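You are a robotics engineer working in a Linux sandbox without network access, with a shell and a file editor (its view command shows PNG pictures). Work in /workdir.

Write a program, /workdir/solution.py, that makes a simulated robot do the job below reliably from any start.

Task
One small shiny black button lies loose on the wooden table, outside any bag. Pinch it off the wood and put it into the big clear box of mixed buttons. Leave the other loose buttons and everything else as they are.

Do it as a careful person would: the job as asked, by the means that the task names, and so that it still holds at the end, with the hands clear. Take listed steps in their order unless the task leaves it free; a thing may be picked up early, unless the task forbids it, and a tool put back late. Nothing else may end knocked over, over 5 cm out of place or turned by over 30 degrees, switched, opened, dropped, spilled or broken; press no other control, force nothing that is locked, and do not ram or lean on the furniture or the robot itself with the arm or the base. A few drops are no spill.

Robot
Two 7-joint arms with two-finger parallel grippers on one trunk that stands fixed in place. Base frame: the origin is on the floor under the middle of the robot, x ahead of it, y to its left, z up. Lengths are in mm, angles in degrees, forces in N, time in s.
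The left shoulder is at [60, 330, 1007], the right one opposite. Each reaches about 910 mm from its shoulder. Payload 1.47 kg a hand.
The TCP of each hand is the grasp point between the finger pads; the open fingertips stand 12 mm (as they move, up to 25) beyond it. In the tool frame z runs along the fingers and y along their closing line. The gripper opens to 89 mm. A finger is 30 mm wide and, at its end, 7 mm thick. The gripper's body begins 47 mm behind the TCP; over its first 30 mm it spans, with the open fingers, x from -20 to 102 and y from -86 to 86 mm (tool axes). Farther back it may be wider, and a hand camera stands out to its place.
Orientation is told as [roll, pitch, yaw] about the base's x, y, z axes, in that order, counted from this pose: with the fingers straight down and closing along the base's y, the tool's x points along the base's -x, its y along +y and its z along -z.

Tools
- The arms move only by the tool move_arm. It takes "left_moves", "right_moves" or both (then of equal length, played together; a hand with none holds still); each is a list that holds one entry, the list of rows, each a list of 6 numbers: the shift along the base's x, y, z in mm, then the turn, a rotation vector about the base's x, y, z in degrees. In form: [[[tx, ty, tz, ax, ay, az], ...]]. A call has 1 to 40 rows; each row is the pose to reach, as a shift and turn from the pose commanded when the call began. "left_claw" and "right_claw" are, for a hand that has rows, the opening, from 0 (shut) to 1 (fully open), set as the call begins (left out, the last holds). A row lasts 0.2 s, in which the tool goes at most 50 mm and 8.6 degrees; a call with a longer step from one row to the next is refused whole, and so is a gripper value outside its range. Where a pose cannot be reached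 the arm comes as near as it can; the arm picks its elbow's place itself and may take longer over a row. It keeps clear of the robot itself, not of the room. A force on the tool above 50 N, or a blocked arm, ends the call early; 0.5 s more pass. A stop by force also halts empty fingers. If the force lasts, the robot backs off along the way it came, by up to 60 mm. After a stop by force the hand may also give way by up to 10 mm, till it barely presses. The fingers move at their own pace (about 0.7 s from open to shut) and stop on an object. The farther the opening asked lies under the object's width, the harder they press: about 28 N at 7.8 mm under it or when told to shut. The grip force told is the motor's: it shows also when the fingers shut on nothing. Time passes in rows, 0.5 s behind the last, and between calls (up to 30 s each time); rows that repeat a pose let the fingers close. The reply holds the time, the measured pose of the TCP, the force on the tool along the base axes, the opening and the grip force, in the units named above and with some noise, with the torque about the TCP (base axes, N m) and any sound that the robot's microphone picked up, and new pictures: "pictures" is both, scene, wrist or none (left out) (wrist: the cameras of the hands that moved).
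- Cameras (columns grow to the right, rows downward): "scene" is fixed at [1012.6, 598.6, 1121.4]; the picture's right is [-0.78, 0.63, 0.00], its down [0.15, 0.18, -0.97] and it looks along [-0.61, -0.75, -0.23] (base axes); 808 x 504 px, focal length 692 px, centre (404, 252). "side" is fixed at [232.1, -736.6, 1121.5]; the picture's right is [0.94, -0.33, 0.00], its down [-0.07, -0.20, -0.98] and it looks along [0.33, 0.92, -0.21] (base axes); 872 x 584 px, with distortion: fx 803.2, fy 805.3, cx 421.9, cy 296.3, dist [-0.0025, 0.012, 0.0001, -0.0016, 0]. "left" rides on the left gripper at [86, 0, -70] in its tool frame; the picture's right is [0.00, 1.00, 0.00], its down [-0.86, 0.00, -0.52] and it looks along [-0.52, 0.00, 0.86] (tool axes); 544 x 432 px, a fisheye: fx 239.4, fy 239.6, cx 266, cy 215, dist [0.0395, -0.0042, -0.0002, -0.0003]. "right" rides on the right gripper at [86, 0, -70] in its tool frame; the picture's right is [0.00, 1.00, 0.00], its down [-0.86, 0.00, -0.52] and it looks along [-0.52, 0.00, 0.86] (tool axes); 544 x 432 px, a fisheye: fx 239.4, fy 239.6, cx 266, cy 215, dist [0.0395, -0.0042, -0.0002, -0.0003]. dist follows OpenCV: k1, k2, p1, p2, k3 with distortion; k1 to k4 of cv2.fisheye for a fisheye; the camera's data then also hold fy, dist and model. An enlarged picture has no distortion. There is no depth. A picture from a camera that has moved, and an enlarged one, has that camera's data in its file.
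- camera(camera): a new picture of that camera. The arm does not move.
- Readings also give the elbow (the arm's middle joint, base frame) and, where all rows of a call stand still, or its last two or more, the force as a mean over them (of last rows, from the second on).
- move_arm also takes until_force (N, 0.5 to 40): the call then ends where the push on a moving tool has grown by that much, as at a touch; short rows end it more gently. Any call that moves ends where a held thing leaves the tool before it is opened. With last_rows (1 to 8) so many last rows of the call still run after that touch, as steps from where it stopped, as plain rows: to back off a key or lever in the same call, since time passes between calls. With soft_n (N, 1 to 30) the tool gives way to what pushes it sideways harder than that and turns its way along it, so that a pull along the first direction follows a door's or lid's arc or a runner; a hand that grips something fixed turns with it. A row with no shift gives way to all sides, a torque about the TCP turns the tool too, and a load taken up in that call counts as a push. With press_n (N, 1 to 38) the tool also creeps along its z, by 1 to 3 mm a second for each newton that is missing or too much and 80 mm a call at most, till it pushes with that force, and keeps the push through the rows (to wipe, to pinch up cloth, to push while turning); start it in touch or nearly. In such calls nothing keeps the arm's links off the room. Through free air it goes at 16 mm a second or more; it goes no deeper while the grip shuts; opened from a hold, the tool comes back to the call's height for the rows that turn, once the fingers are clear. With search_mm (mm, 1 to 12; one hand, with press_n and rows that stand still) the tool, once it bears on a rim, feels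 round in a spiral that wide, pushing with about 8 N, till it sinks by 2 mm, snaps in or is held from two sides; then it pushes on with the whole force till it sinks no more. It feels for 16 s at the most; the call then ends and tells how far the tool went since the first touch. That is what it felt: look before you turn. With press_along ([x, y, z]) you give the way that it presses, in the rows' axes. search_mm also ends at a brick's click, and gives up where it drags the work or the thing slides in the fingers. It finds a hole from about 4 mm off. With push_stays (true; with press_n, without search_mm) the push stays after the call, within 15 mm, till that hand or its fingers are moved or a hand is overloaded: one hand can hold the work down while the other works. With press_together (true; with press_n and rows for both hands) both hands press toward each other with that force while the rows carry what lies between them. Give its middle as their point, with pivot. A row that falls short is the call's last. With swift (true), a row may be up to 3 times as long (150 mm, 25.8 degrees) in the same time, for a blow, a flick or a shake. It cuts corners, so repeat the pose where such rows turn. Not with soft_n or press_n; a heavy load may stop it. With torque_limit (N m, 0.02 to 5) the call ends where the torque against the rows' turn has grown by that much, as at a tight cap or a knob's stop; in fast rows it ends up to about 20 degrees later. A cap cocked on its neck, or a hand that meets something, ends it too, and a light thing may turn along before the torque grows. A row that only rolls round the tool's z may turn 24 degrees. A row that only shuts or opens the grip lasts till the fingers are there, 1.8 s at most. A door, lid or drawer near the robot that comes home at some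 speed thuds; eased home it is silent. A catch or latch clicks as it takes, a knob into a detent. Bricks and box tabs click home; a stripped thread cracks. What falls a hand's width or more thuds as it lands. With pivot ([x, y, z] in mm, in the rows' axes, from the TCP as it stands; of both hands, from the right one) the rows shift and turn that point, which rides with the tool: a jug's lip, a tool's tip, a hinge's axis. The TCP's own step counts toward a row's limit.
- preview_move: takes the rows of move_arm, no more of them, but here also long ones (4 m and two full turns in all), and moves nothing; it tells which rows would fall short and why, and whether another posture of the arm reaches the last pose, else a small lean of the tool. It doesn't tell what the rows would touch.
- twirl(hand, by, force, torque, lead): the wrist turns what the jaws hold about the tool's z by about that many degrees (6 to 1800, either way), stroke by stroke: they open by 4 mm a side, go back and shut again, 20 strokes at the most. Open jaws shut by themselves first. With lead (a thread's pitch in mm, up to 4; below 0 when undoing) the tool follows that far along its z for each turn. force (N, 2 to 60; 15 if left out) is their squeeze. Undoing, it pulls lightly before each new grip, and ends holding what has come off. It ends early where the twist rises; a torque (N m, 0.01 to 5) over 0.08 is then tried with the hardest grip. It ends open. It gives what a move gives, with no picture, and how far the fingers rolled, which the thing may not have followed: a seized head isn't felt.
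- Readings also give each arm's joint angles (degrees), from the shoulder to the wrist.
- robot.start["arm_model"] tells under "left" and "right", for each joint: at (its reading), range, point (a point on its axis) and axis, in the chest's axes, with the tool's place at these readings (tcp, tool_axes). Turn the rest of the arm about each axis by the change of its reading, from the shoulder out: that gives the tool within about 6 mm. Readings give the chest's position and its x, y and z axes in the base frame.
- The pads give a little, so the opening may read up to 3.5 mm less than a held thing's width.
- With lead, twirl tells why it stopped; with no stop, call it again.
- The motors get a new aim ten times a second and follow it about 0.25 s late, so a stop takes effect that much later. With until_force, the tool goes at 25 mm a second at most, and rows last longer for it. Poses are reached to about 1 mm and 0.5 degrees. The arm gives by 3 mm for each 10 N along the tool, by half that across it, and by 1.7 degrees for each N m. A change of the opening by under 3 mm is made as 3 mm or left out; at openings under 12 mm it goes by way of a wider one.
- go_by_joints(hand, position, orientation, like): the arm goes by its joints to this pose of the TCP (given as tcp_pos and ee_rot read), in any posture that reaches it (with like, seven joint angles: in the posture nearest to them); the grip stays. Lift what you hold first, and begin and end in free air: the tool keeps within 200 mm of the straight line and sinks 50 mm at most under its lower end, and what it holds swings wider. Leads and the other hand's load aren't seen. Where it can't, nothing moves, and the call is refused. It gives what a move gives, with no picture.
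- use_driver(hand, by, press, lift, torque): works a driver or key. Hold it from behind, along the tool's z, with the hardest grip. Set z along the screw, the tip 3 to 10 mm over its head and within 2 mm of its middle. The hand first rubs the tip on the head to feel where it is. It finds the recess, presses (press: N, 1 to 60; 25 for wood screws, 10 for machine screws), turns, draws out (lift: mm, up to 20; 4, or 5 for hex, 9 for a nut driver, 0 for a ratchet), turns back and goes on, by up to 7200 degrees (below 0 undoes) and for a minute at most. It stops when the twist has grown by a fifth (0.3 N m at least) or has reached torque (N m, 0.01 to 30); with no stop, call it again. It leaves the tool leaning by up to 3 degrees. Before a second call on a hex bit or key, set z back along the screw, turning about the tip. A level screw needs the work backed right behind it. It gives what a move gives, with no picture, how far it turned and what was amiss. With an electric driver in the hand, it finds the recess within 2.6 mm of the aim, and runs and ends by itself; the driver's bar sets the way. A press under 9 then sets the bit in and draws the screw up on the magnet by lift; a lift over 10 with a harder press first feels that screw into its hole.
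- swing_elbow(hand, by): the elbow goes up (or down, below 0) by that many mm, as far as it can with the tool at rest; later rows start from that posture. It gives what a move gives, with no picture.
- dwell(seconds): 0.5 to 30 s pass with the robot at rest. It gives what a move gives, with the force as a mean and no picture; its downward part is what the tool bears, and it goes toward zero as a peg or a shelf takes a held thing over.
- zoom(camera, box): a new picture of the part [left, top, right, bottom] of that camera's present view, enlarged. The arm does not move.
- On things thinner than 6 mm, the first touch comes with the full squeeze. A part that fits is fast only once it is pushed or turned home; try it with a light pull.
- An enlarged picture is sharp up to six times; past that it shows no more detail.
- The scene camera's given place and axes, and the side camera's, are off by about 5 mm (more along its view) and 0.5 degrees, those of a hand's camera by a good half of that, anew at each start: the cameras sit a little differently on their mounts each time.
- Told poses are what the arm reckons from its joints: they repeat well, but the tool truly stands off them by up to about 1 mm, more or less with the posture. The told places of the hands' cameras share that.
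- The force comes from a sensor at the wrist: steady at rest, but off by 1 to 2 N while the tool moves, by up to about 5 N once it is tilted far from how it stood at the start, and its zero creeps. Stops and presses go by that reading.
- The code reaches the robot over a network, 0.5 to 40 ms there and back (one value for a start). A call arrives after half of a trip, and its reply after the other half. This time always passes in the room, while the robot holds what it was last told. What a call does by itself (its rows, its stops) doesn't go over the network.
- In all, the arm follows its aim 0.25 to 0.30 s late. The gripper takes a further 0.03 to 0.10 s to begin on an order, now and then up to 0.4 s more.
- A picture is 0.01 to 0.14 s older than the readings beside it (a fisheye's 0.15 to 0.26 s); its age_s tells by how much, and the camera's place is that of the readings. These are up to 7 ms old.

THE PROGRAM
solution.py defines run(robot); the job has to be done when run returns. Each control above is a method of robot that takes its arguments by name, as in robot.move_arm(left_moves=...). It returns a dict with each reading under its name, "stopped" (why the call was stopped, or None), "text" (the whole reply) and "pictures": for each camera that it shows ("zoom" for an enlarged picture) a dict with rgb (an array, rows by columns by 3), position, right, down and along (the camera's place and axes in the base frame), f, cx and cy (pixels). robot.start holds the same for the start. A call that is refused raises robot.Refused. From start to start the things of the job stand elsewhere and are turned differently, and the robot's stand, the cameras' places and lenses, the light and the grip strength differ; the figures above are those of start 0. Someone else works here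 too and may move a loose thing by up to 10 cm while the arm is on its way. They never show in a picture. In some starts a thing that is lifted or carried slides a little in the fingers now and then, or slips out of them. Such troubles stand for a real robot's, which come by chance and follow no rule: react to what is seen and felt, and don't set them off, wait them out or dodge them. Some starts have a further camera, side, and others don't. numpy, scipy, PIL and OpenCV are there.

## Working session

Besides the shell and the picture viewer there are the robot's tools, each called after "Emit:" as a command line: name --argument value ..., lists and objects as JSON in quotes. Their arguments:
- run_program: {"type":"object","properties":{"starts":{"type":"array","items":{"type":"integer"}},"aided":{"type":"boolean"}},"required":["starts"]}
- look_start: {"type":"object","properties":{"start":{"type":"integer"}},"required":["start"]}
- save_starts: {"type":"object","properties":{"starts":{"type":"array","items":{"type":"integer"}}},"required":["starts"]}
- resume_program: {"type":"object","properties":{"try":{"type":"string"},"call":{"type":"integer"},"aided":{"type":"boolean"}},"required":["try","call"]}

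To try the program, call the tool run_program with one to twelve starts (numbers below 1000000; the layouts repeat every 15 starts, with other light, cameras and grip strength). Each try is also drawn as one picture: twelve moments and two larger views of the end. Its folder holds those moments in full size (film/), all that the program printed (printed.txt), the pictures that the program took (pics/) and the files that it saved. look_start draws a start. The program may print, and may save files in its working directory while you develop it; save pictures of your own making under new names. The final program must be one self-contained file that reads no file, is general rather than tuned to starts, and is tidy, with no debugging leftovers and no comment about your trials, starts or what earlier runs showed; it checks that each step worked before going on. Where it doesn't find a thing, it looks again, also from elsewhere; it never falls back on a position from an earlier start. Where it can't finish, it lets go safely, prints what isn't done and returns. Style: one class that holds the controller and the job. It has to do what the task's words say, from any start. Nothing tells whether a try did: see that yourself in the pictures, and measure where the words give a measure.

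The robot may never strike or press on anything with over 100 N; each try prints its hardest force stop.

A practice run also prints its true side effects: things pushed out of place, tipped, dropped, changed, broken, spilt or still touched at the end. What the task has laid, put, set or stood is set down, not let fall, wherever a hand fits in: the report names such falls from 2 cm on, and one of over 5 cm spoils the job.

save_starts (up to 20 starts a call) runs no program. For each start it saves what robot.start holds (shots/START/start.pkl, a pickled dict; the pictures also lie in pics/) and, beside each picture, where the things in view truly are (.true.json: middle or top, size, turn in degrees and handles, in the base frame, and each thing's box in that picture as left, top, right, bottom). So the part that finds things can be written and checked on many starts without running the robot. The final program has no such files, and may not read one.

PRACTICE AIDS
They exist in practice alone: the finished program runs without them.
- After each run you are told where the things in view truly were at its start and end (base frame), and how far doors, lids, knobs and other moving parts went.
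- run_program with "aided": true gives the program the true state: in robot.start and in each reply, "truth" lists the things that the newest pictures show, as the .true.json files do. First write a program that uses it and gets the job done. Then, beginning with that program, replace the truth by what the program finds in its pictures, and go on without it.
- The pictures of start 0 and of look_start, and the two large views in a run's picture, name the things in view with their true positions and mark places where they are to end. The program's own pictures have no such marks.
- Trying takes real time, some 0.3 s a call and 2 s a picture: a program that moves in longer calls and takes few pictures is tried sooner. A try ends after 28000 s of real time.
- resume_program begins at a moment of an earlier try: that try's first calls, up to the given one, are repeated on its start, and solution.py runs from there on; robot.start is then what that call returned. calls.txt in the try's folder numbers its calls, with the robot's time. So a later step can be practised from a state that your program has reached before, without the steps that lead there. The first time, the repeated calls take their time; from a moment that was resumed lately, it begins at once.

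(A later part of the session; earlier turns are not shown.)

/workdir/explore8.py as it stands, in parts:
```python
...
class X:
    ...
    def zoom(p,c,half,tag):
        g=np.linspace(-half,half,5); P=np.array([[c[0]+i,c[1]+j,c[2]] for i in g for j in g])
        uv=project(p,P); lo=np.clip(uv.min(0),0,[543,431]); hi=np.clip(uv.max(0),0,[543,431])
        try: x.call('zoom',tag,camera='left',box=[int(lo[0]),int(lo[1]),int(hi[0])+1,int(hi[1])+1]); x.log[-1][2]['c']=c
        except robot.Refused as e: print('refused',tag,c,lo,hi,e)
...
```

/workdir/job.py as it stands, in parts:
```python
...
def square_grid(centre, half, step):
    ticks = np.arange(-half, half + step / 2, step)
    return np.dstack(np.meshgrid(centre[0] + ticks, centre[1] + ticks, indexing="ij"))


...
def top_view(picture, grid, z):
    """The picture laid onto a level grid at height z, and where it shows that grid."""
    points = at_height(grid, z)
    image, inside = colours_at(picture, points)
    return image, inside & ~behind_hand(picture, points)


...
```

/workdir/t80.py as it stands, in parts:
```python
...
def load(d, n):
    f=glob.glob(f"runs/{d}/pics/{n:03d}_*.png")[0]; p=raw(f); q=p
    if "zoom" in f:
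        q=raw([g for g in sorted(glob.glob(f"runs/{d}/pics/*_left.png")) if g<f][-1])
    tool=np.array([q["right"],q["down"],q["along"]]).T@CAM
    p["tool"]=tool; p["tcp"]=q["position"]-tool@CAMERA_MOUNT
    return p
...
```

View /workdir/v/m.png

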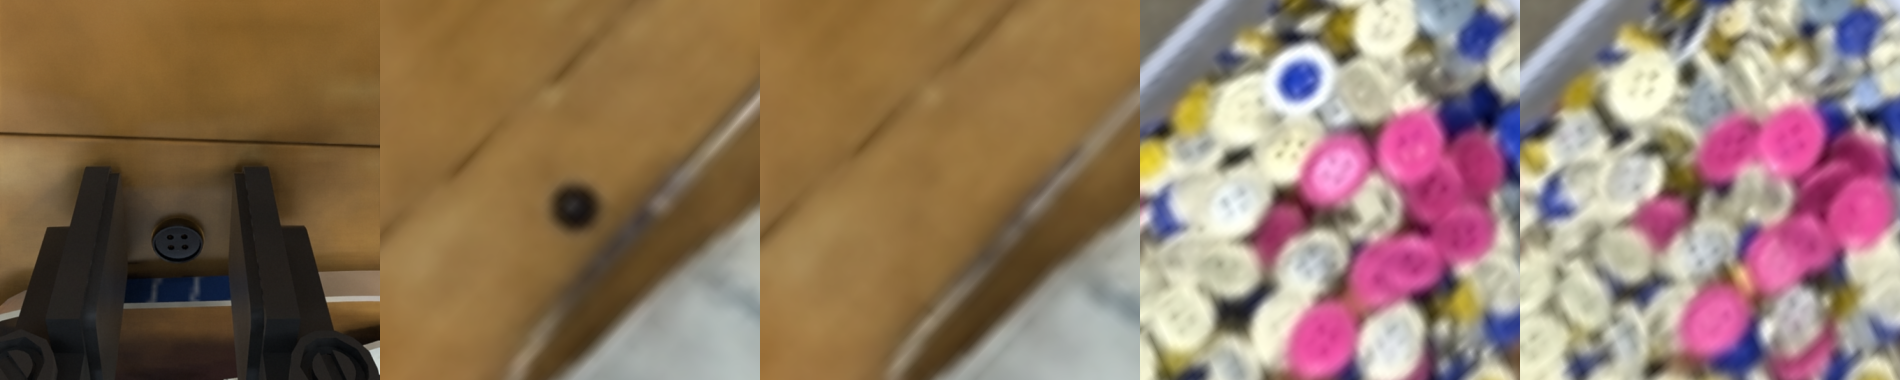

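Emit:
run_program --starts '[320,321,322,323,324,325,326,327,328,329,330,331]'

```text
start 320: the program ran to its end; ended at 74 s after 56 calls; force stops 0; side effects: none; picture: runs/124_start320/film.png
truly, at the start (base frame, mm): small button middle [415.0, 275.0, 741.0], turned 134.0 degrees; button box middle [722.0, 0.0, 779.0], turned -44.0 degrees
truly, at the end (base frame, mm): small button middle [682.0, 3.0, 795.0], turned 64.0 degrees; button box middle [722.0, 0.0, 779.0], turned -44.0 degrees; zip bag middle [581.0, 195.0, 740.0]; large button middle [608.0, 114.0, 742.0], turned 52.0 degrees; large button middle [625.0, 142.0, 742.0], turned 12.0 degrees; large button middle [652.0, 158.0, 742.0], turned -28.0 degrees; small button middle [692.0, 179.0, 741.0], turned 79.0 degrees; baseball cap middle [577.0, 387.0, 768.0]; zip bag middle [720.0, 204.0, 741.0]; zip bag middle [776.0, 195.0, 743.0]; zip bag middle [752.0, 262.0, 740.0]; large button middle [778.0, 110.0, 742.0], turned 110.0 degrees; zip bag middle [752.0, 280.0, 741.0]; bag of large cream buttons middle [822.0, 154.0, 753.0], turned -45.0 degrees; zip bag middle [783.0, 306.0, 742.0]; bag of blue buttons middle [839.0, 188.0, 746.0], turned -45.0 degrees
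The black button is set down in the box.

start 321: the program ran to its end; ended at 62 s after 61 calls; force stops 0; side effects: button black does not stay where it was left; small button was let fall 5 cm into its place; picture: runs/124_start321/film.png
truly, at the start (base frame, mm): small button middle [641.0, 251.0, 741.0], turned 159.0 degrees; button box middle [687.0, -35.0, 779.0], turned -44.0 degrees; large button middle [573.0, 79.0, 742.0], turned 52.0 degrees; large button middle [590.0, 107.0, 742.0], turned 12.0 degrees; large button middle [616.0, 122.0, 742.0], turned -28.0 degrees; zip bag middle [546.0, 160.0, 740.0]; baseball cap middle [542.0, 352.0, 768.0]
truly, at the end (base frame, mm): small button middle [631.0, 56.0, 779.0], turned -115.0 degrees; button box middle [687.0, -35.0, 779.0], turned -44.0 degrees; zip bag middle [546.0, 160.0, 740.0]; large button middle [590.0, 107.0, 742.0], turned 12.0 degrees; large button middle [573.0, 79.0, 742.0], turned 52.0 degrees; large button middle [616.0, 122.0, 742.0], turned -28.0 degrees; small button middle [656.0, 144.0, 741.0], turned 79.0 degrees; baseball cap middle [542.0, 352.0, 768.0]; zip bag middle [685.0, 169.0, 741.0]; zip bag middle [716.0, 227.0, 740.0]; zip bag middle [716.0, 244.0, 741.0]; zip bag middle [741.0, 159.0, 743.0]; large button middle [743.0, 75.0, 742.0], turned 110.0 degrees; bag of large cream buttons middle [787.0, 119.0, 753.0], turned -45.0 degrees; zip bag middle [748.0, 271.0, 742.0]; bag of blue buttons middle [804.0, 152.0, 746.0], turned -45.0 degrees
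Not set down: the black button slipped out over the box. It is nowhere on the table, so it should lie in the box.

start 322: the program ran to its end; ended at 79 s after 57 calls; force stops 0; side effects: none; picture: runs/124_start322/film.png
truly, at the start (base frame, mm): small button middle [407.0, 207.0, 741.0], turned -171.0 degrees; button box middle [722.0, -70.0, 779.0], turned -44.0 degrees; baseball cap middle [577.0, 317.0, 768.0]; zip bag middle [581.0, 124.0, 740.0]; large button middle [625.0, 71.0, 742.0], turned 12.0 degrees; large button middle [652.0, 87.0, 742.0], turned -28.0 degrees; large button middle [608.0, 44.0, 742.0], turned 52.0 degrees; small button middle [692.0, 109.0, 741.0], turned 79.0 degrees; zip bag middle [720.0, 133.0, 741.0]; zip bag middle [752.0, 209.0, 741.0]; zip bag middle [752.0, 191.0, 740.0]; zip bag middle [783.0, 235.0, 742.0]
truly, at the end (base frame, mm): small button middle [691.0, -64.0, 794.0], turned -171.0 degrees; button box middle [722.0, -70.0, 779.0], turned -44.0 degrees; zip bag middle [581.0, 124.0, 740.0]; baseball cap middle [577.0, 317.0, 768.0]; large button middle [625.0, 71.0, 742.0], turned 12.0 degrees; large button middle [608.0, 44.0, 742.0], turned 52.0 degrees; large button middle [652.0, 87.0, 742.0], turned -28.0 degrees; small button middle [692.0, 109.0, 741.0], turned 79.0 degrees; zip bag middle [720.0, 133.0, 741.0]; zip bag middle [752.0, 191.0, 740.0]; zip bag middle [752.0, 209.0, 741.0]; zip bag middle [776.0, 124.0, 743.0]; zip bag middle [783.0, 235.0, 742.0]; large button middle [778.0, 40.0, 742.0], turned 110.0 degrees; bag of large cream buttons middle [822.0, 84.0, 753.0], turned -45.0 degrees; bag of a few white buttons middle [802.0, 285.0, 743.0], turned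 -45.0 degrees
The black button is set down in the box.

start 323: the program ran to its end; ended at 125 s after 139 calls; force stops 0; side effects: none; picture: runs/124_start323/film.png
truly, at the start (base frame, mm): small button middle [450.0, 275.0, 741.0], turned -94.0 degrees; button box middle [722.0, 0.0, 779.0], turned -44.0 degrees; large button middle [608.0, 114.0, 742.0], turned 52.0 degrees
truly, at the end (base frame, mm): button box middle [722.0, 0.0, 779.0], turned -44.0 degrees; large button middle [608.0, 114.0, 742.0], turned 52.0 degrees; large button middle [625.0, 142.0, 742.0], turned 12.0 degrees; zip bag middle [581.0, 195.0, 740.0]; large button middle [652.0, 157.0, 742.0], turned -28.0 degrees; small button middle [692.0, 179.0, 741.0], turned 79.0 degrees; large button middle [778.0, 110.0, 742.0], turned 110.0 degrees; zip bag middle [720.0, 204.0, 741.0]
Not done: the black button is not set down in the box, since it was heard to fall and was not found again.

start 324: the program ran to its end; ended at 76 s after 65 calls; force stops 0; side effects: small button was let fall 2 cm into its place; picture: runs/124_start324/film.png
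truly, at the start (base frame, mm): small button middle [421.0, 159.0, 741.0], turned 60.0 degrees; button box middle [722.0, -70.0, 779.0], turned -44.0 degrees; baseball cap middle [577.0, 317.0, 768.0]; zip bag middle [581.0, 124.0, 740.0]; large button middle [625.0, 71.0, 742.0], turned 12.0 degrees; large button middle [608.0, 44.0, 742.0], turned 52.0 degrees; large button middle [652.0, 87.0, 742.0], turned -28.0 degrees
truly, at the end (base frame, mm): small button middle [708.0, -22.0, 792.0], turned 14.0 degrees; button box middle [722.0, -70.0, 779.0], turned -44.0 degrees; zip bag middle [581.0, 124.0, 740.0]; baseball cap middle [577.0, 317.0, 768.0]; large button middle [625.0, 71.0, 742.0], turned 12.0 degrees; large button middle [608.0, 44.0, 742.0], turned 52.0 degrees; large button middle [652.0, 87.0, 742.0], turned -28.0 degrees; small button middle [692.0, 109.0, 741.0], turned 79.0 degrees; zip bag middle [720.0, 133.0, 741.0]; zip bag middle [752.0, 191.0, 740.0]; zip bag middle [752.0, 209.0, 741.0]; zip bag middle [776.0, 124.0, 743.0]; zip bag middle [783.0, 235.0, 742.0]; large button middle [778.0, 40.0, 742.0], turned 110.0 degrees; bag of large cream buttons middle [822.0, 84.0, 753.0], turned -45.0 degrees; bag of a few white buttons middle [802.0, 285.0, 743.0], turned -45.0 degrees
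Not set down: the black button slipped out over the box. It is nowhere on the table, so it should lie in the box.

start 325: the program ran to its end; ended at 76 s after 51 calls; force stops 0; side effects: none; picture: runs/124_start325/film.png
truly, at the start (base frame, mm): small button middle [428.0, 274.0, 741.0], turned 79.0 degrees; button box middle [722.0, 0.0, 779.0], turned -44.0 degrees; baseball cap middle [577.0, 387.0, 768.0]; zip bag middle [581.0, 195.0, 740.0]; large button middle [625.0, 142.0, 742.0], turned 12.0 degrees; large button middle [608.0, 114.0, 742.0], turned 52.0 degrees; large button middle [652.0, 158.0, 742.0], turned -28.0 degrees; small button middle [692.0, 179.0, 741.0], turned 79.0 degrees
truly, at the end (base frame, mm): small button middle [688.0, 6.0, 791.0], turned 28.0 degrees; button box middle [722.0, 0.0, 779.0], turned -44.0 degrees; zip bag middle [581.0, 195.0, 740.0]; large button middle [608.0, 114.0, 742.0], turned 52.0 degrees; large button middle [625.0, 142.0, 742.0], turned 12.0 degrees; large button middle [652.0, 158.0, 742.0], turned -28.0 degrees; small button middle [692.0, 179.0, 741.0], turned 79.0 degrees; baseball cap middle [577.0, 387.0, 768.0]; zip bag middle [720.0, 204.0, 741.0]; zip bag middle [776.0, 195.0, 743.0]; zip bag middle [752.0, 262.0, 740.0]; large button middle [778.0, 110.0, 742.0], turned 110.0 degrees; zip bag middle [752.0, 280.0, 741.0]; bag of large cream buttons middle [822.0, 154.0, 753.0], turned -45.0 degrees; zip bag middle [783.0, 306.0, 742.0]; bag of blue buttons middle [839.0, 188.0, 746.0], turned -45.0 degrees
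The black button is set down in the box.

start 326: the program ran to its end; ended at 249 s after 403 calls; force stops 0; side effects: button black on the floor; picture: runs/124_start326/film.png
truly, at the start (base frame, mm): small button middle [455.0, 189.0, 741.0], turned 50.0 degrees; button box middle [722.0, -71.0, 779.0], turned -44.0 degrees; baseball cap middle [578.0, 316.0, 768.0]; zip bag middle [581.0, 124.0, 740.0]; large button middle [625.0, 71.0, 742.0], turned 12.0 degrees; large button middle [652.0, 87.0, 742.0], turned -28.0 degrees; large button middle [608.0, 43.0, 742.0], turned 52.0 degrees; small button middle [692.0, 108.0, 741.0], turned 79.0 degrees; zip bag middle [720.0, 133.0, 741.0]; zip bag middle [752.0, 209.0, 741.0]; zip bag middle [752.0, 191.0, 740.0]
truly, at the end (base frame, mm): small button middle [700.0, -392.0, 1.0], turned -118.0 degrees; button box middle [722.0, -71.0, 779.0], turned -44.0 degrees; large button middle [616.0, 48.0, 742.0], turned 51.0 degrees; large button middle [625.0, 71.0, 742.0], turned 12.0 degrees; zip bag middle [581.0, 124.0, 740.0]; large button middle [652.0, 87.0, 742.0], turned -28.0 degrees; small button middle [692.0, 108.0, 741.0], turned 79.0 degrees; zip bag middle [720.0, 133.0, 741.0]; large button middle [778.0, 39.0, 742.0], turned 110.0 degrees; baseball cap middle [578.0, 316.0, 768.0]; zip bag middle [776.0, 124.0, 743.0]; bag of large cream buttons middle [822.0, 83.0, 753.0], turned -45.0 degrees; zip bag middle [752.0, 191.0, 740.0]; zip bag middle [752.0, 209.0, 741.0]
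Not done: the black button is not set down in the box, since no loose black button was found on the table.

start 327: the program ran to its end; ended at 58 s after 51 calls; force stops 0; side effects: small button was let fall 3 cm into its place; picture: runs/124_start327/film.png
truly, at the start (base frame, mm): small button middle [538.0, 53.0, 741.0], turned -79.0 degrees; button box middle [722.0, -70.0, 779.0], turned -44.0 degrees; baseball cap middle [577.0, 317.0, 768.0]
truly, at the end (base frame, mm): small button middle [686.0, -70.0, 781.0], turned 130.0 degrees; button box middle [722.0, -70.0, 779.0], turned -44.0 degrees; zip bag middle [581.0, 124.0, 740.0]; baseball cap middle [577.0, 317.0, 768.0]; large button middle [625.0, 71.0, 742.0], turned 12.0 degrees; large button middle [608.0, 44.0, 742.0], turned 52.0 degrees; large button middle [652.0, 87.0, 742.0], turned -28.0 degrees; small button middle [692.0, 109.0, 741.0], turned 79.0 degrees; zip bag middle [720.0, 133.0, 741.0]; zip bag middle [752.0, 191.0, 740.0]; zip bag middle [752.0, 209.0, 741.0]; zip bag middle [776.0, 124.0, 743.0]; zip bag middle [783.0, 235.0, 742.0]; large button middle [778.0, 40.0, 742.0], turned 110.0 degrees; bag of large cream buttons middle [822.0, 84.0, 753.0], turned -45.0 degrees; bag of a few white buttons middle [802.0, 285.0, 743.0], turned -45.0 degrees
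Not set down: the black button slipped out over the box. It is nowhere on the table, so it should lie in the box.

start 328: the program ran to its end; ended at 74 s after 52 calls; force stops 0; side effects: none; picture: runs/124_start328/film.png
truly, at the start (base frame, mm): small button middle [401.0, 169.0, 741.0], turned -130.0 degrees; button box middle [687.0, -106.0, 779.0], turned -44.0 degrees; baseball cap middle [542.0, 281.0, 768.0]; large button middle [573.0, 8.0, 742.0], turned 52.0 degrees; zip bag middle [546.0, 89.0, 740.0]; large button middle [590.0, 36.0, 742.0], turned 12.0 degrees; large button middle [616.0, 52.0, 742.0], turned -28.0 degrees
truly, at the end (base frame, mm): small button middle [653.0, -103.0, 795.0], turned -131.0 degrees; button box middle [687.0, -106.0, 779.0], turned -44.0 degrees; baseball cap middle [542.0, 281.0, 768.0]; zip bag middle [546.0, 89.0, 740.0]; large button middle [590.0, 36.0, 742.0], turned 12.0 degrees; large button middle [616.0, 52.0, 742.0], turned -28.0 degrees; large button middle [573.0, 8.0, 742.0], turned 52.0 degrees; small button middle [656.0, 73.0, 741.0], turned 79.0 degrees; zip bag middle [685.0, 98.0, 741.0]; zip bag middle [716.0, 174.0, 741.0]; zip bag middle [716.0, 156.0, 740.0]; zip bag middle [741.0, 89.0, 743.0]; zip bag middle [748.0, 200.0, 742.0]; bag of a few white buttons middle [767.0, 250.0, 743.0], turned -45.0 degrees; large button middle [743.0, 4.0, 742.0], turned 110.0 degrees; bag of large cream buttons middle [787.0, 48.0, 753.0], turned -45.0 degrees
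The black button is set down in the box.

start 329: the program ran to its end; ended at 75 s after 57 calls; force stops 0; side effects: none; picture: runs/124_start329/film.png
truly, at the start (base frame, mm): small button middle [421.0, 186.0, 741.0], turned -65.0 degrees; button box middle [722.0, -70.0, 779.0], turned -44.0 degrees; baseball cap middle [577.0, 317.0, 768.0]; large button middle [608.0, 44.0, 742.0], turned 52.0 degrees
truly, at the end (base frame, mm): small button middle [687.0, -64.0, 793.0], turned -25.0 degrees; button box middle [722.0, -70.0, 779.0], turned -44.0 degrees; zip bag middle [581.0, 124.0, 740.0]; baseball cap middle [577.0, 317.0, 768.0]; large button middle [625.0, 71.0, 742.0], turned 12.0 degrees; large button middle [608.0, 44.0, 742.0], turned 52.0 degrees; large button middle [652.0, 87.0, 742.0], turned -28.0 degrees; small button middle [692.0, 109.0, 741.0], turned 79.0 degrees; zip bag middle [720.0, 133.0, 741.0]; zip bag middle [752.0, 191.0, 740.0]; zip bag middle [752.0, 209.0, 741.0]; zip bag middle [776.0, 124.0, 743.0]; zip bag middle [783.0, 235.0, 742.0]; large button middle [778.0, 40.0, 742.0], turned 110.0 degrees; bag of large cream buttons middle [822.0, 84.0, 753.0], turned -45.0 degrees; bag of a few white buttons middle [802.0, 285.0, 743.0], turned -45.0 degrees
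The black button is set down in the box.

start 330: the program ran to its end; ended at 80 s after 57 calls; force stops 0; side effects: none; picture: runs/124_start330/film.png
truly, at the start (base frame, mm): small button middle [443.0, 164.0, 741.0], turned 13.0 degrees; button box middle [652.0, -70.0, 779.0], turned -44.0 degrees; baseball cap middle [507.0, 317.0, 768.0]; zip bag middle [511.0, 124.0, 740.0]; large button middle [554.0, 71.0, 742.0], turned 12.0 degrees; large button middle [581.0, 87.0, 742.0], turned -28.0 degrees; large button middle [538.0, 44.0, 742.0], turned 52.0 degrees; small button middle [621.0, 109.0, 741.0], turned 79.0 degrees; zip bag middle [649.0, 133.0, 741.0]; zip bag middle [681.0, 209.0, 741.0]; zip bag middle [681.0, 191.0, 740.0]; zip bag middle [705.0, 124.0, 743.0]; zip bag middle [713.0, 235.0, 742.0]; bag of a few white buttons middle [732.0, 285.0, 743.0], turned -45.0 degrees; large button middle [708.0, 40.0, 742.0], turned 110.0 degrees; bag of large cream buttons middle [751.0, 84.0, 753.0], turned -45.0 degrees
truly, at the end (base frame, mm): small button middle [613.0, -64.0, 792.0], turned 42.0 degrees; button box middle [652.0, -70.0, 779.0], turned -44.0 degrees; zip bag middle [511.0, 124.0, 740.0]; large button middle [581.0, 87.0, 742.0], turned -28.0 degrees; large button middle [554.0, 71.0, 742.0], turned 12.0 degrees; baseball cap middle [507.0, 317.0, 768.0]; small button middle [621.0, 109.0, 741.0], turned 79.0 degrees; large button middle [538.0, 44.0, 742.0], turned 52.0 degrees; zip bag middle [649.0, 133.0, 741.0]; zip bag middle [681.0, 191.0, 740.0]; zip bag middle [681.0, 209.0, 741.0]; zip bag middle [705.0, 124.0, 743.0]; zip bag middle [713.0, 235.0, 742.0]; large button middle [708.0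, 40.0, 742.0], turned 110.0 degrees; bag of large cream buttons middle [751.0, 84.0, 753.0], turned -45.0 degrees; bag of blue buttons middle [769.0, 117.0, 746.0], turned -45.0 degrees
The black button is set down in the box.

start 331: the program ran to its end; ended at 72 s after 52 calls; force stops 0; side effects: none; picture: runs/124_start331/film.png
truly, at the start (base frame, mm): small button middle [395.0, 206.0, 741.0], turned 1.0 degrees; button box middle [652.0, -71.0, 779.0], turned -44.0 degrees; large button middle [538.0, 43.0, 742.0], turned 52.0 degrees; large button middle [554.0, 71.0, 742.0], turned 12.0 degrees; large button middle [581.0, 87.0, 742.0], turned -28.0 degrees; zip bag middle [511.0, 124.0, 740.0]; baseball cap middle [507.0, 316.0, 768.0]; small button middle [621.0, 108.0, 741.0], turned 79.0 degrees; large button middle [708.0, 39.0, 742.0], turned 110.0 degrees; zip bag middle [649.0, 133.0, 741.0]
truly, at the end (base frame, mm): small button middle [614.0, -68.0, 792.0], turned 17.0 degrees; button box middle [652.0, -71.0, 779.0], turned -44.0 degrees; zip bag middle [511.0, 124.0, 740.0]; large button middle [581.0, 87.0, 742.0], turned -28.0 degrees; large button middle [554.0, 71.0, 742.0], turned 12.0 degrees; baseball cap middle [507.0, 316.0, 768.0]; small button middle [621.0, 108.0, 741.0], turned 79.0 degrees; large button middle [538.0, 43.0, 742.0], turned 52.0 degrees; zip bag middle [649.0, 133.0, 741.0]; zip bag middle [681.0, 191.0, 740.0]; zip bag middle [681.0, 209.0, 741.0]; zip bag middle [705.0, 124.0, 743.0]; zip bag middle [713.0, 235.0, 742.0]; large button middle [708.0, 39.0, 742.0], turned 110.0 degrees; bag of large cream buttons middle [751.0, 83.0, 753.0], turned -45.0 degrees; bag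 of blue buttons middle [769.0, 117.0, 746.0], turned -45.0 degrees
The black button is set down in the box.
```

```bash
cd /workdir && cat tl.py; for s in 321 323 326; do echo "== $s"; python3 tl.py 124_start$s 200 60; done
```

```text
import sys, glob
from t80 import *
d=sys.argv[1]; L=[l.split() for l in open(f"runs/{d}/calls.txt")]
out=[];prev=None
for l in L:
    k=l[3][:4]
    if k in("zoom","dwel"): continue
    out.append(f"{l[0]}:{l[1]}{k[0]}")
print(" ".join(out[:int(sys.argv[2])]))
print([(int(f.split('/')[-1][:3]), load(d,int(f.split('/')[-1][:3]))["tcp"].round().astype(int).tolist()) for f in sorted(glob.glob(f"runs/{d}/pics/*left.png"))[3:int(sys.argv[3])]])
== 321
1:3.5m 2:5.3g 3:7.2m 5:8.3c 6:9.4m 8:10.5c 10:17.7c 17:19.6m 19:20.6c 24:23.6m 26:24.7c 28:27.1m 29:33.4m 31:34.5c 33:35.5m 34:37.4m 36:38.4c 38:39.2m 39:41.0m 41:42.1c 42:46.7m 43:47.5m 44:48.2m 45:49.2m 46:50.0m 47:51.9m 49:52.9c 50:53.7m 52:54.8c 55:61.3c
[(13, [529, 149, 1041]), (22, [650, 130, 1041]), (30, [702, 310, 872]), (36, [633, 249, 766]), (41, [635, 249, 766]), (57, [529, 149, 1041]), (60, [529, 149, 1040]), (64, [529, 149, 1040])]
== 323
1:3.7m 2:5.4g 3:7.3m 5:8.3c 6:10.2m 8:11.3c 10:18.5c 13:21.2m 15:22.2c 17:23.4m 18:29.6m 20:30.6c 22:31.4m 23:33.1m 25:34.1c 26:40.0m 28:41.0c 29:43.3m 30:45.4m 31:46.3m 33:59.7m 34:60.7m 35:61.6m 36:62.3m 37:64.3m 39:65.3c 40:66.0m 42:67.0c 45:73.6c 48:80.1c 51:86.6c 54:93.2c 60:94.3m 62:95.3c 68:97.6m 70:98.6c 77:101.0m 79:102.0c 85:104.7m 87:105.7c 96:107.6m 98:108.6c 107:111.4m 109:112.4c 115:113.9m 117:114.9c 122:119.3m 124:120.3c 130:122.0m 132:123.0c 139:124.7m
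[(13, [531, 150, 1040]), (18, [512, 334, 870]), (24, [452, 274, 766]), (47, [531, 150, 1041]), (50, [531, 150, 1041]), (54, [531, 150, 1041]), (58, [531, 150, 1041]), (62, [531, 150, 1041]), (66, [531, 150, 1041]), (74, [531, 150, 1041]), (83, [649, 130, 1041]), (92, [531, 150, 1040]), (101, [701, 329, 1041]), (112, [600, 390, 1040]), (124, [401, 300, 1041]), (132, [400, 179, 1040]), (140, [620, 1, 1042]), (148, [499, 0, 1041])]
== 326
1:3.7m 2:6.0g 3:7.4m 5:8.4c 6:10.4m 8:11.5c 10:18.7c 12:20.6m 14:21.6c 16:22.9m 17:29.2m 19:30.3c 21:31.1m 22:32.9m 24:34.0c 25:38.2m 26:39.3m 27:40.2m 29:41.3c 32:42.8m 34:43.8c 36:45.1m 37:51.2m 39:52.3c 41:53.1m 42:54.9m 44:56.0c 45:59.5m 46:60.4m 47:62.0m 49:63.1c 51:64.3m 53:65.3c 55:70.6m 56:74.8m 57:80.7m 59:81.8c 61:82.9m 62:84.6m 64:85.7c 66:86.5m 67:88.1m 68:89.3m 69:90.9m 71:91.9c 73:92.8m 74:94.0m 76:95.0c 78:96.3m 79:102.5m 81:103.5c 83:104.4m 84:106.4m 86:107.4c 87:111.5m 88:112.3m 89:113.0m 90:114.0m 91:115.0m 92:118.9m 93:122.9m 95:124.0c 96:124.8m 98:125.8c 101:132.4c 110:134.1m 112:135.1c 121:137.9m 123:139.0c 132:141.8m 134:142.9c 143:146.4m 145:147.4c 154:149.6m 156:150.6c 164:153.6m 166:154.6c 173:157.2m 175:158.3c 181:162.1m 183:163.1c 190:165.7m 192:166.8c 199:170.5m 201:171.6c 203:172.4m 205:173.5c 207:174.7m 209:175.8c 211:177.4m 213:178.5c 223:180.8m 225:181.8c 234:183.9m 236:184.9c 245:188.0m 247:189.1c 256:191.2m 258:192.2c 266:195.3m 268:196.3c 275:198.1m 277:199.2c 283:203.0m 285:204.1c 292:206.1m 294:207.1c 301:210.2m 303:211.2c 305:212.2m 307:213.3c 309:214.3m 311:215.4c 313:216.3m 315:217.3c 325:219.8m 327:220.9c 336:223.2m 338:224.2c 347:227.4m 349:228.5c 358:231.2m 360:232.3c 368:235.8m 370:236.9c 377:238.6m 379:239.7c 385:243.1m 387:244.1c 394:245.9m 396:246.9c 403:248.7m
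[(13, [531, 149, 1041]), (17, [515, 246, 870]), (23, [455, 187, 766]), (34, [597, 33, 869]), (40, [583, 159, 869]), (46, [521, 100, 766]), (57, [615, 12, 868]), (62, [656, 89, 869]), (70, [588, 37, 769]), (75, [584, 42, 769]), (84, [584, 42, 867]), (89, [655, -23, 869]), (95, [591, 32, 766]), (111, [530, 150, 1040]), (115, [530, 150, 1040]), (118, [530, 150, 1040]), (130, [530, 150, 1040]), (141, [650, 131, 1042]), (153, [531, 149, 1040]), (165, [700, 330, 1040]), (176, [600, 391, 1041]), (186, [400, 300, 1041]), (196, [401, 181, 1041]), (204, [619, 0, 1041]), (214, [501, -1, 1040]), (223, [562, 234, 869]), (228, [537, 200, 869]), (232, [527, 260, 868]), (236, [527, 260, 868]), (249, [651, 131, 1040]), (260, [530, 150, 1041]), (271, [700, 330, 1041]), (283, [600, 390, 1041]), (293, [400, 300, 1041]), (302, [401, 180, 1040]), (311, [620, 1, 1041]), (320, [500, 0, 1041]), (329, [563, 235, 869]), (333, [537, 201, 868]), (338, [527, 259, 869]), (342, [527, 259, 869]), (354, [650, 130, 1041]), (365, [530, 150, 1041]), (377, [700, 331, 1041]), (388, [601, 390, 1040]), (398, [401, 300, 1041]), (408, [400, 180, 1041]), (416, [620, 1, 1041]), (425, [500, 0, 1040])]
```

View /workdir/runs/124_start323/film.png

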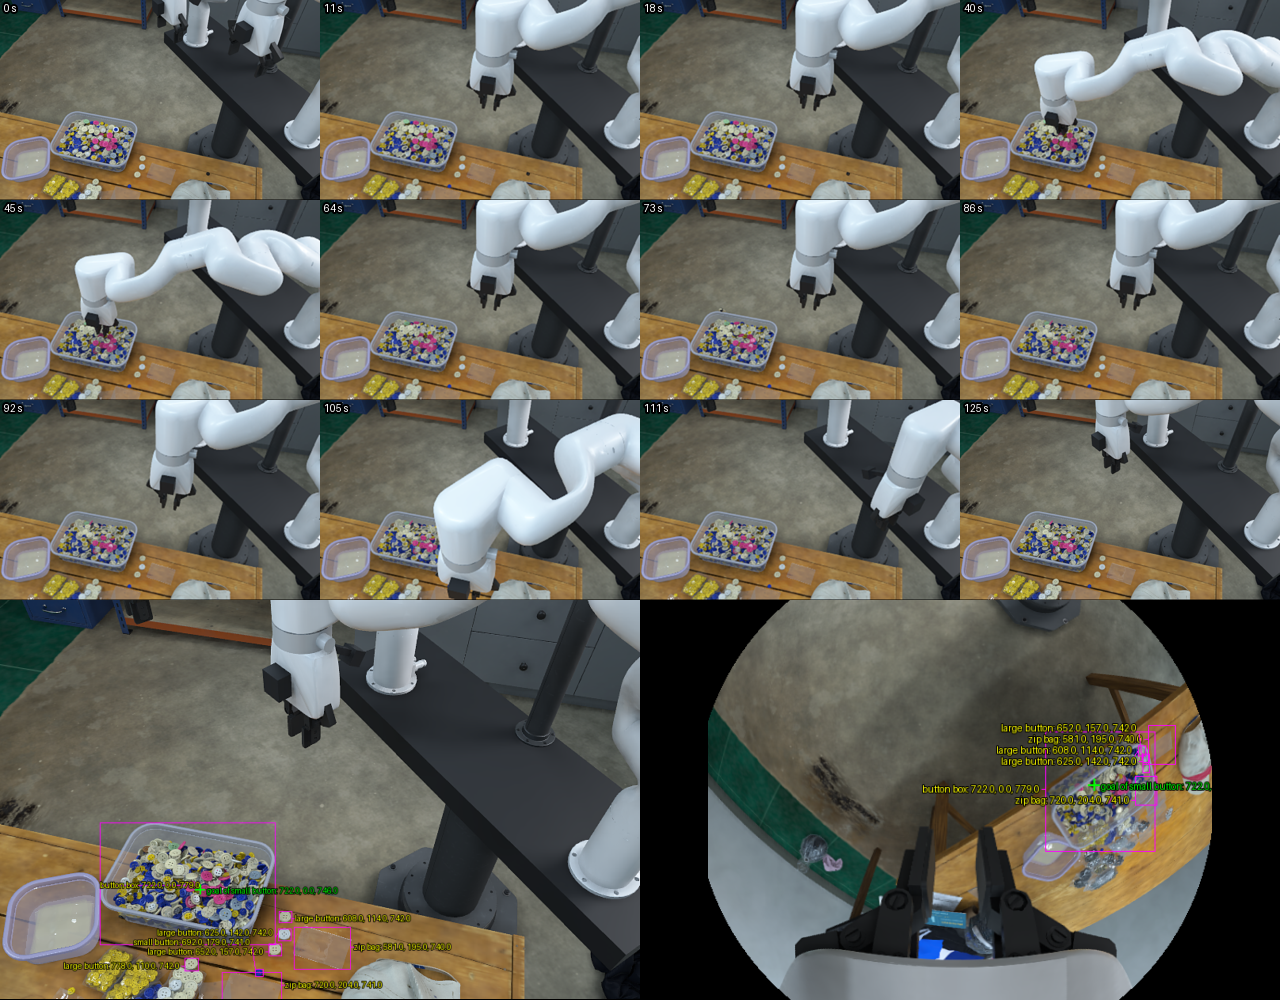

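```bash
cd /workdir && python3 - <<'E'
from t80 import *
d="124_start323"
ims=[]
for n in (47,50,54,58,62,66):
    q=load(d,n); g=square_grid((715,0),150,1.0); ims.append(top_view(q,g,795.)[0][::-1,::-1,::-1].astype(np.uint8)[:300,:300])
f=glob.glob(f"runs/{d}/film/*_73s.png")[0]; im=cv2.imread(f); print(im.shape)
h,w=im.shape[:2]; c=cv2.resize(im[int(h*.45):int(h*.95),int(w*.1):int(w*.5)],(450,300),interpolation=cv2.INTER_CUBIC)
f=glob.glob(f"runs/{d}/film/*_125s.png")[0]; im=cv2.imread(f)
c2=cv2.resize(im[int(h*.45):int(h*.95),int(w*.1):int(w*.5)],(450,300),interpolation=cv2.INTER_CUBIC)
cv2.imwrite("v/m.png",np.vstack([np.hstack(ims[:3]+[c]),np.hstack(ims[3:]+[c2])]))
E
```

```text
(400, 640, 3)
```

View /workdir/v/m.png

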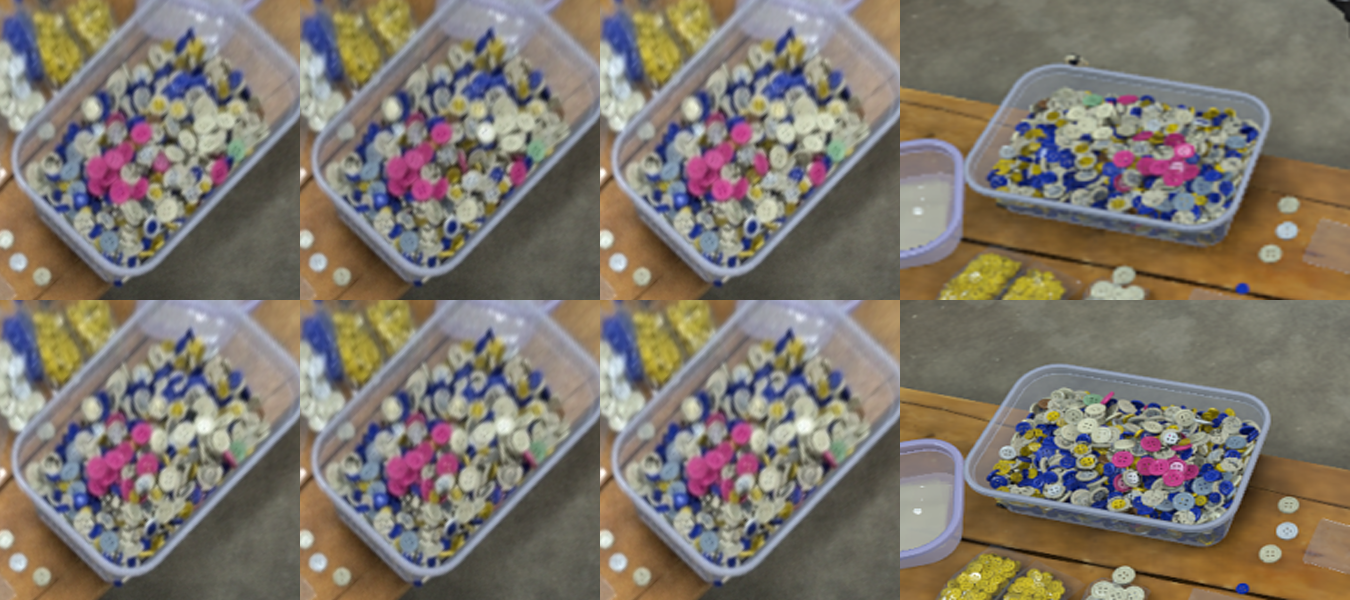

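View /workdir/runs/124_start326/film.png

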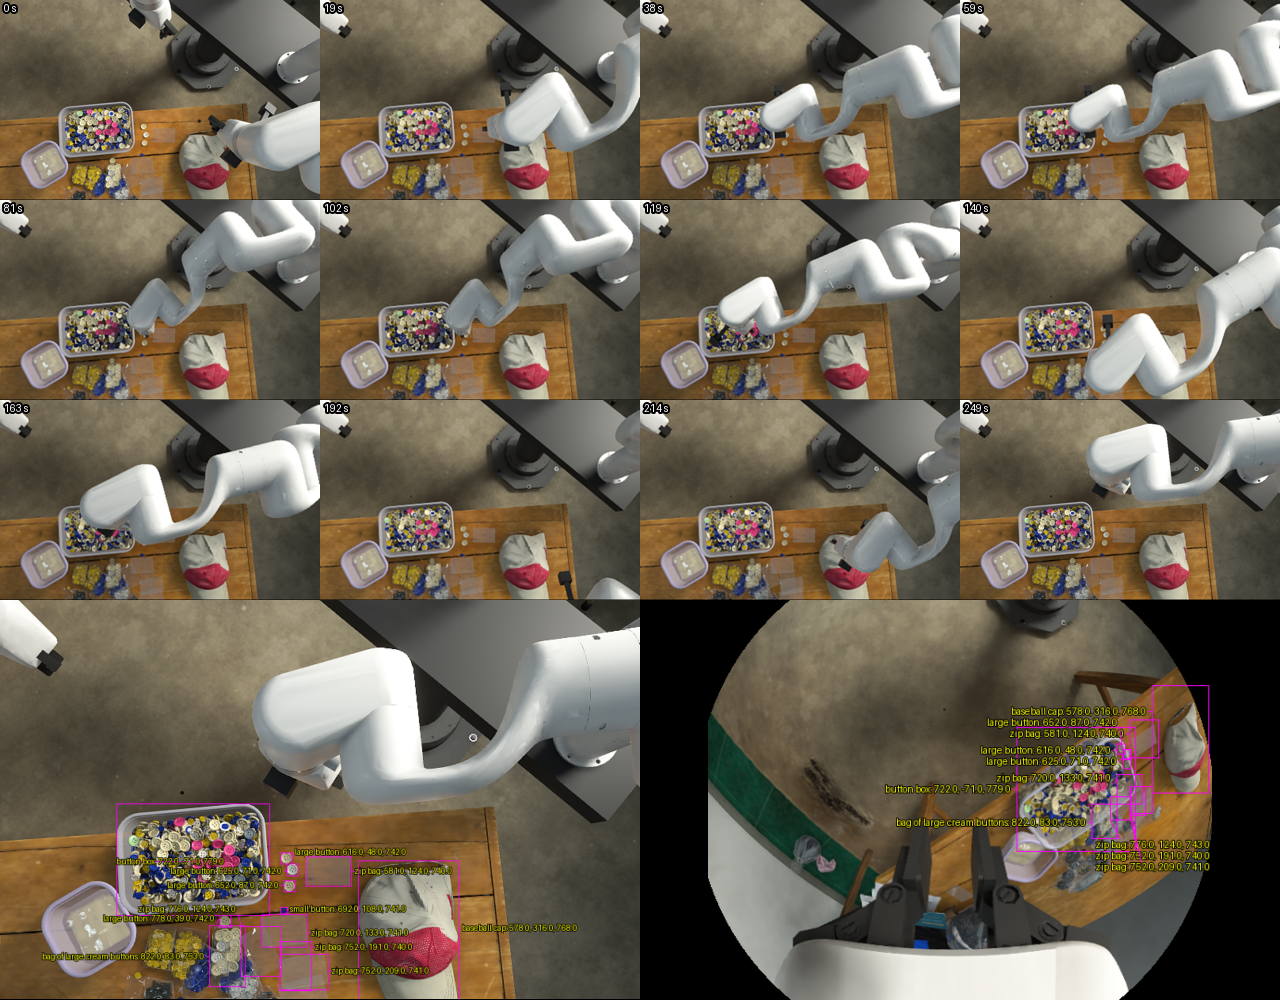

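```bash
cd /workdir && cat > exp43.py <<'E'
import numpy as np
def run(robot):
    s = robot.start
    print("tcp", s["left_tcp_pos"], s["left_gripper_width"], s.get("heard"), s["stopped"], s["time_s"])
    out = []
    for i in range(40):
        r = robot.camera(camera="scene" if i % 2 else "right")
        b = [t["centre"] for t in r["truth"] if t["name"] == "small button"]
        b = [np.round(c).astype(int).tolist() for c in b if abs(c[2] - 741) > 1.5 or c[1] < 60]
        d = robot.dwell(seconds=0.5)
        out.append(f"{r['time_s']:.1f}{b}{d.get('heard') or ''}")
    print(" ".join(out))
E
cp exp43.py solution.py
```

```text
(no output)
```

Emit:
resume_program --try "124_start326" --call 87 --aided true

```text
start 326: the program crashed; ended at 113 s after 2 calls; force stops 0; side effects: button black on the floor; picture: runs/125_start326/film.png
truly, at the start (base frame, mm): small button middle [455.0, 189.0, 741.0], turned 50.0 degrees; button box middle [722.0, -71.0, 779.0], turned -44.0 degrees; baseball cap middle [578.0, 316.0, 768.0]; zip bag middle [581.0, 124.0, 740.0]; large button middle [625.0, 71.0, 742.0], turned 12.0 degrees; large button middle [652.0, 87.0, 742.0], turned -28.0 degrees; large button middle [608.0, 43.0, 742.0], turned 52.0 degrees; small button middle [692.0, 108.0, 741.0], turned 79.0 degrees; zip bag middle [720.0, 133.0, 741.0]; zip bag middle [752.0, 209.0, 741.0]; zip bag middle [752.0, 191.0, 740.0]
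truly, at the end (base frame, mm): small button middle [720.0, -161.0, 791.0], turned -11.0 degrees; button box middle [722.0, -71.0, 779.0], turned -44.0 degrees; large button middle [616.0, 48.0, 742.0], turned 51.0 degrees; large button middle [778.0, 39.0, 742.0], turned 110.0 degrees; large button middle [625.0, 71.0, 742.0], turned 12.0 degrees; large button middle [652.0, 87.0, 742.0], turned -28.0 degrees; small button middle [692.0, 108.0, 741.0], turned 79.0 degrees; bag of large cream buttons middle [822.0, 83.0, 753.0], turned -45.0 degrees; bag of small yellow buttons middle [878.0, 38.0, 752.0], turned -45.0 degrees; zip bag middle [720.0, 133.0, 741.0]; bag of small yellow buttons middle [892.0, -21.0, 749.0], turned -45.0 degrees; zip bag middle [776.0, 124.0, 743.0]; zip bag middle [581.0, 124.0, 740.0]; bag of blue buttons middle [877.0, 68.0, 748.0], turned -45.0 degrees; new zip bag middle [921.0, -125.0, 745.0]; new zip bag middle [923.0, -123.0, 747.0]
tcp [684.9, -71.1, 846.3] 0.0 None stopped in row 9 (left hand): the held thing left the tool; the commanded pose is now the measured one 111.5
Traceback (most recent call last):
  File "solution.py", line 11, in run
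    out.append(f"{r['time_s']:.1f}{b}{d.get('heard') or ''}")
                  ~^^^^^^^^^^
KeyError: 'time_s'
```

```bash
cd /workdir && cat > exp43.py <<'E'
import numpy as np
def run(robot):
    s = robot.start
    out = []
    for i in range(14):
        r = robot.camera(camera="right")
        b = [t["centre"] for t in r["truth"] if t["name"] == "small button"]
        b = [np.round(c).astype(int).tolist() for c in b if abs(c[2] - 741) > 1.5 or c[1] < 60]
        d = robot.move_arm(left_moves=[[[0.0]*6]]) if i > 2 else {}
        out.append(f"{b}{d.get('time_s')}{d.get('heard') or ''}")
    print(" ".join(out))
E
cp exp43.py solution.py
```

```text
(no output)
```

Emit:
resume_program --try "124_start326" --call 87 --aided true

```text
start 326: the program ran to its end; ended at 120 s after 25 calls; force stops 0; side effects: button black is still touched; button black does not stay where it was left; picture: runs/126_start326/film.png
truly, at the start (base frame, mm): small button middle [455.0, 189.0, 741.0], turned 50.0 degrees; button box middle [722.0, -71.0, 779.0], turned -44.0 degrees; baseball cap middle [578.0, 316.0, 768.0]; zip bag middle [581.0, 124.0, 740.0]; large button middle [625.0, 71.0, 742.0], turned 12.0 degrees; large button middle [652.0, 87.0, 742.0], turned -28.0 degrees; large button middle [608.0, 43.0, 742.0], turned 52.0 degrees; small button middle [692.0, 108.0, 741.0], turned 79.0 degrees; zip bag middle [720.0, 133.0, 741.0]; zip bag middle [752.0, 209.0, 741.0]; zip bag middle [752.0, 191.0, 740.0]
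truly, at the end (base frame, mm): small button middle [690.0, -74.0, 823.0], turned 164.0 degrees; button box middle [722.0, -71.0, 779.0], turned -44.0 degrees; large button middle [616.0, 48.0, 742.0], turned 51.0 degrees; large button middle [778.0, 39.0, 742.0], turned 110.0 degrees; large button middle [625.0, 71.0, 742.0], turned 12.0 degrees; large button middle [652.0, 87.0, 742.0], turned -28.0 degrees; small button middle [692.0, 108.0, 741.0], turned 79.0 degrees; bag of large cream buttons middle [822.0, 83.0, 753.0], turned -45.0 degrees; zip bag middle [720.0, 133.0, 741.0]; bag of small yellow buttons middle [878.0, 38.0, 752.0], turned -45.0 degrees; bag of small yellow buttons middle [892.0, -21.0, 749.0], turned -45.0 degrees; zip bag middle [776.0, 124.0, 743.0]; zip bag middle [581.0, 124.0, 740.0]; bag of blue buttons middle [877.0, 68.0, 748.0], turned -45.0 degrees; new zip bag middle [921.0, -125.0, 745.0]; new zip bag middle [923.0, -123.0, 747.0]
[[690, -74, 823]]None [[690, -74, 823]]None [[690, -74, 823]]None [[690, -74, 823]]112.1 [[690, -74, 823]]112.9 [[690, -74, 823]]113.8 [[690, -74, 823]]114.6 [[690, -74, 823]]115.4 [[690, -74, 823]]116.2 [[690, -74, 823]]117.1 [[690, -74, 823]]117.9 [[690, -74, 823]]118.7 [[690, -74, 823]]119.5 [[690, -74, 823]]120.3
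```

```bash
cd /workdir && cat > exp43.py <<'E'
import numpy as np
def run(robot):
    s = robot.start
    out = [str((s["left_gripper_force"], s["left_contact_force"], s["left_ee_rot"]))]
    def log(d):
        r = robot.camera(camera="right")
        b = [t for t in r["truth"] if t["name"] == "small button"]
        b = [(np.round(c["centre"],1).tolist(), c.get("tilt")) for c in b if abs(c["centre"][2] - 741) > 1.5 or c["centre"][1] < 60]
        out.append(f"{b} t{d.get('time_s')} w{d.get('left_gripper_width')} {d.get('heard') or ''}")
    log(s)
    p = robot.camera(camera="left")["pictures"]["left"]
    robot.zoom(camera="left", box=[226, 205, 306, 285])
    for i in range(5):
        log(robot.dwell(seconds=0.5))
    print("\n".join(out))
E
cp exp43.py solution.py
```

```text
(no output)
```

Emit:
resume_program --try "124_start326" --call 87 --aided true

```text
start 326: the program ran to its end; ended at 117 s after 13 calls; force stops 0; side effects: button black is still touched; button black does not stay where it was left; picture: runs/127_start326/film.png
truly, at the start (base frame, mm): small button middle [455.0, 189.0, 741.0], turned 50.0 degrees; button box middle [722.0, -71.0, 779.0], turned -44.0 degrees; baseball cap middle [578.0, 316.0, 768.0]; zip bag middle [581.0, 124.0, 740.0]; large button middle [625.0, 71.0, 742.0], turned 12.0 degrees; large button middle [652.0, 87.0, 742.0], turned -28.0 degrees; large button middle [608.0, 43.0, 742.0], turned 52.0 degrees; small button middle [692.0, 108.0, 741.0], turned 79.0 degrees; zip bag middle [720.0, 133.0, 741.0]; zip bag middle [752.0, 209.0, 741.0]; zip bag middle [752.0, 191.0, 740.0]
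truly, at the end (base frame, mm): small button middle [690.0, -74.0, 823.0], turned 164.0 degrees; button box middle [722.0, -71.0, 779.0], turned -44.0 degrees; large button middle [616.0, 48.0, 742.0], turned 51.0 degrees; large button middle [778.0, 39.0, 742.0], turned 110.0 degrees; large button middle [625.0, 71.0, 742.0], turned 12.0 degrees; large button middle [652.0, 87.0, 742.0], turned -28.0 degrees; small button middle [692.0, 108.0, 741.0], turned 79.0 degrees; bag of large cream buttons middle [822.0, 83.0, 753.0], turned -45.0 degrees; zip bag middle [720.0, 133.0, 741.0]; bag of small yellow buttons middle [878.0, 38.0, 752.0], turned -45.0 degrees; bag of small yellow buttons middle [892.0, -21.0, 749.0], turned -45.0 degrees; zip bag middle [776.0, 124.0, 743.0]; zip bag middle [581.0, 124.0, 740.0]; bag of blue buttons middle [877.0, 68.0, 748.0], turned -45.0 degrees; new zip bag middle [921.0, -125.0, 745.0]; new zip bag middle [923.0, -123.0, 747.0]
(28.0, [0.4, 0.2, -0.1], [3.0, -9.4, -50.3])
[([690.0, -74.0, 823.0], 170)] t111.2 w12.1 
[([690.0, -74.0, 823.0], 170)] t112.3 w12.1 
[([690.0, -74.0, 823.0], 170)] t113.4 w12.1 
[([690.0, -74.0, 823.0], 170)] t114.5 w12.1 
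[([690.0, -74.0, 823.0], 170)] t115.6 w12.1 
[([690.0, -74.0, 823.0], 170)] t116.6 w12.1
```

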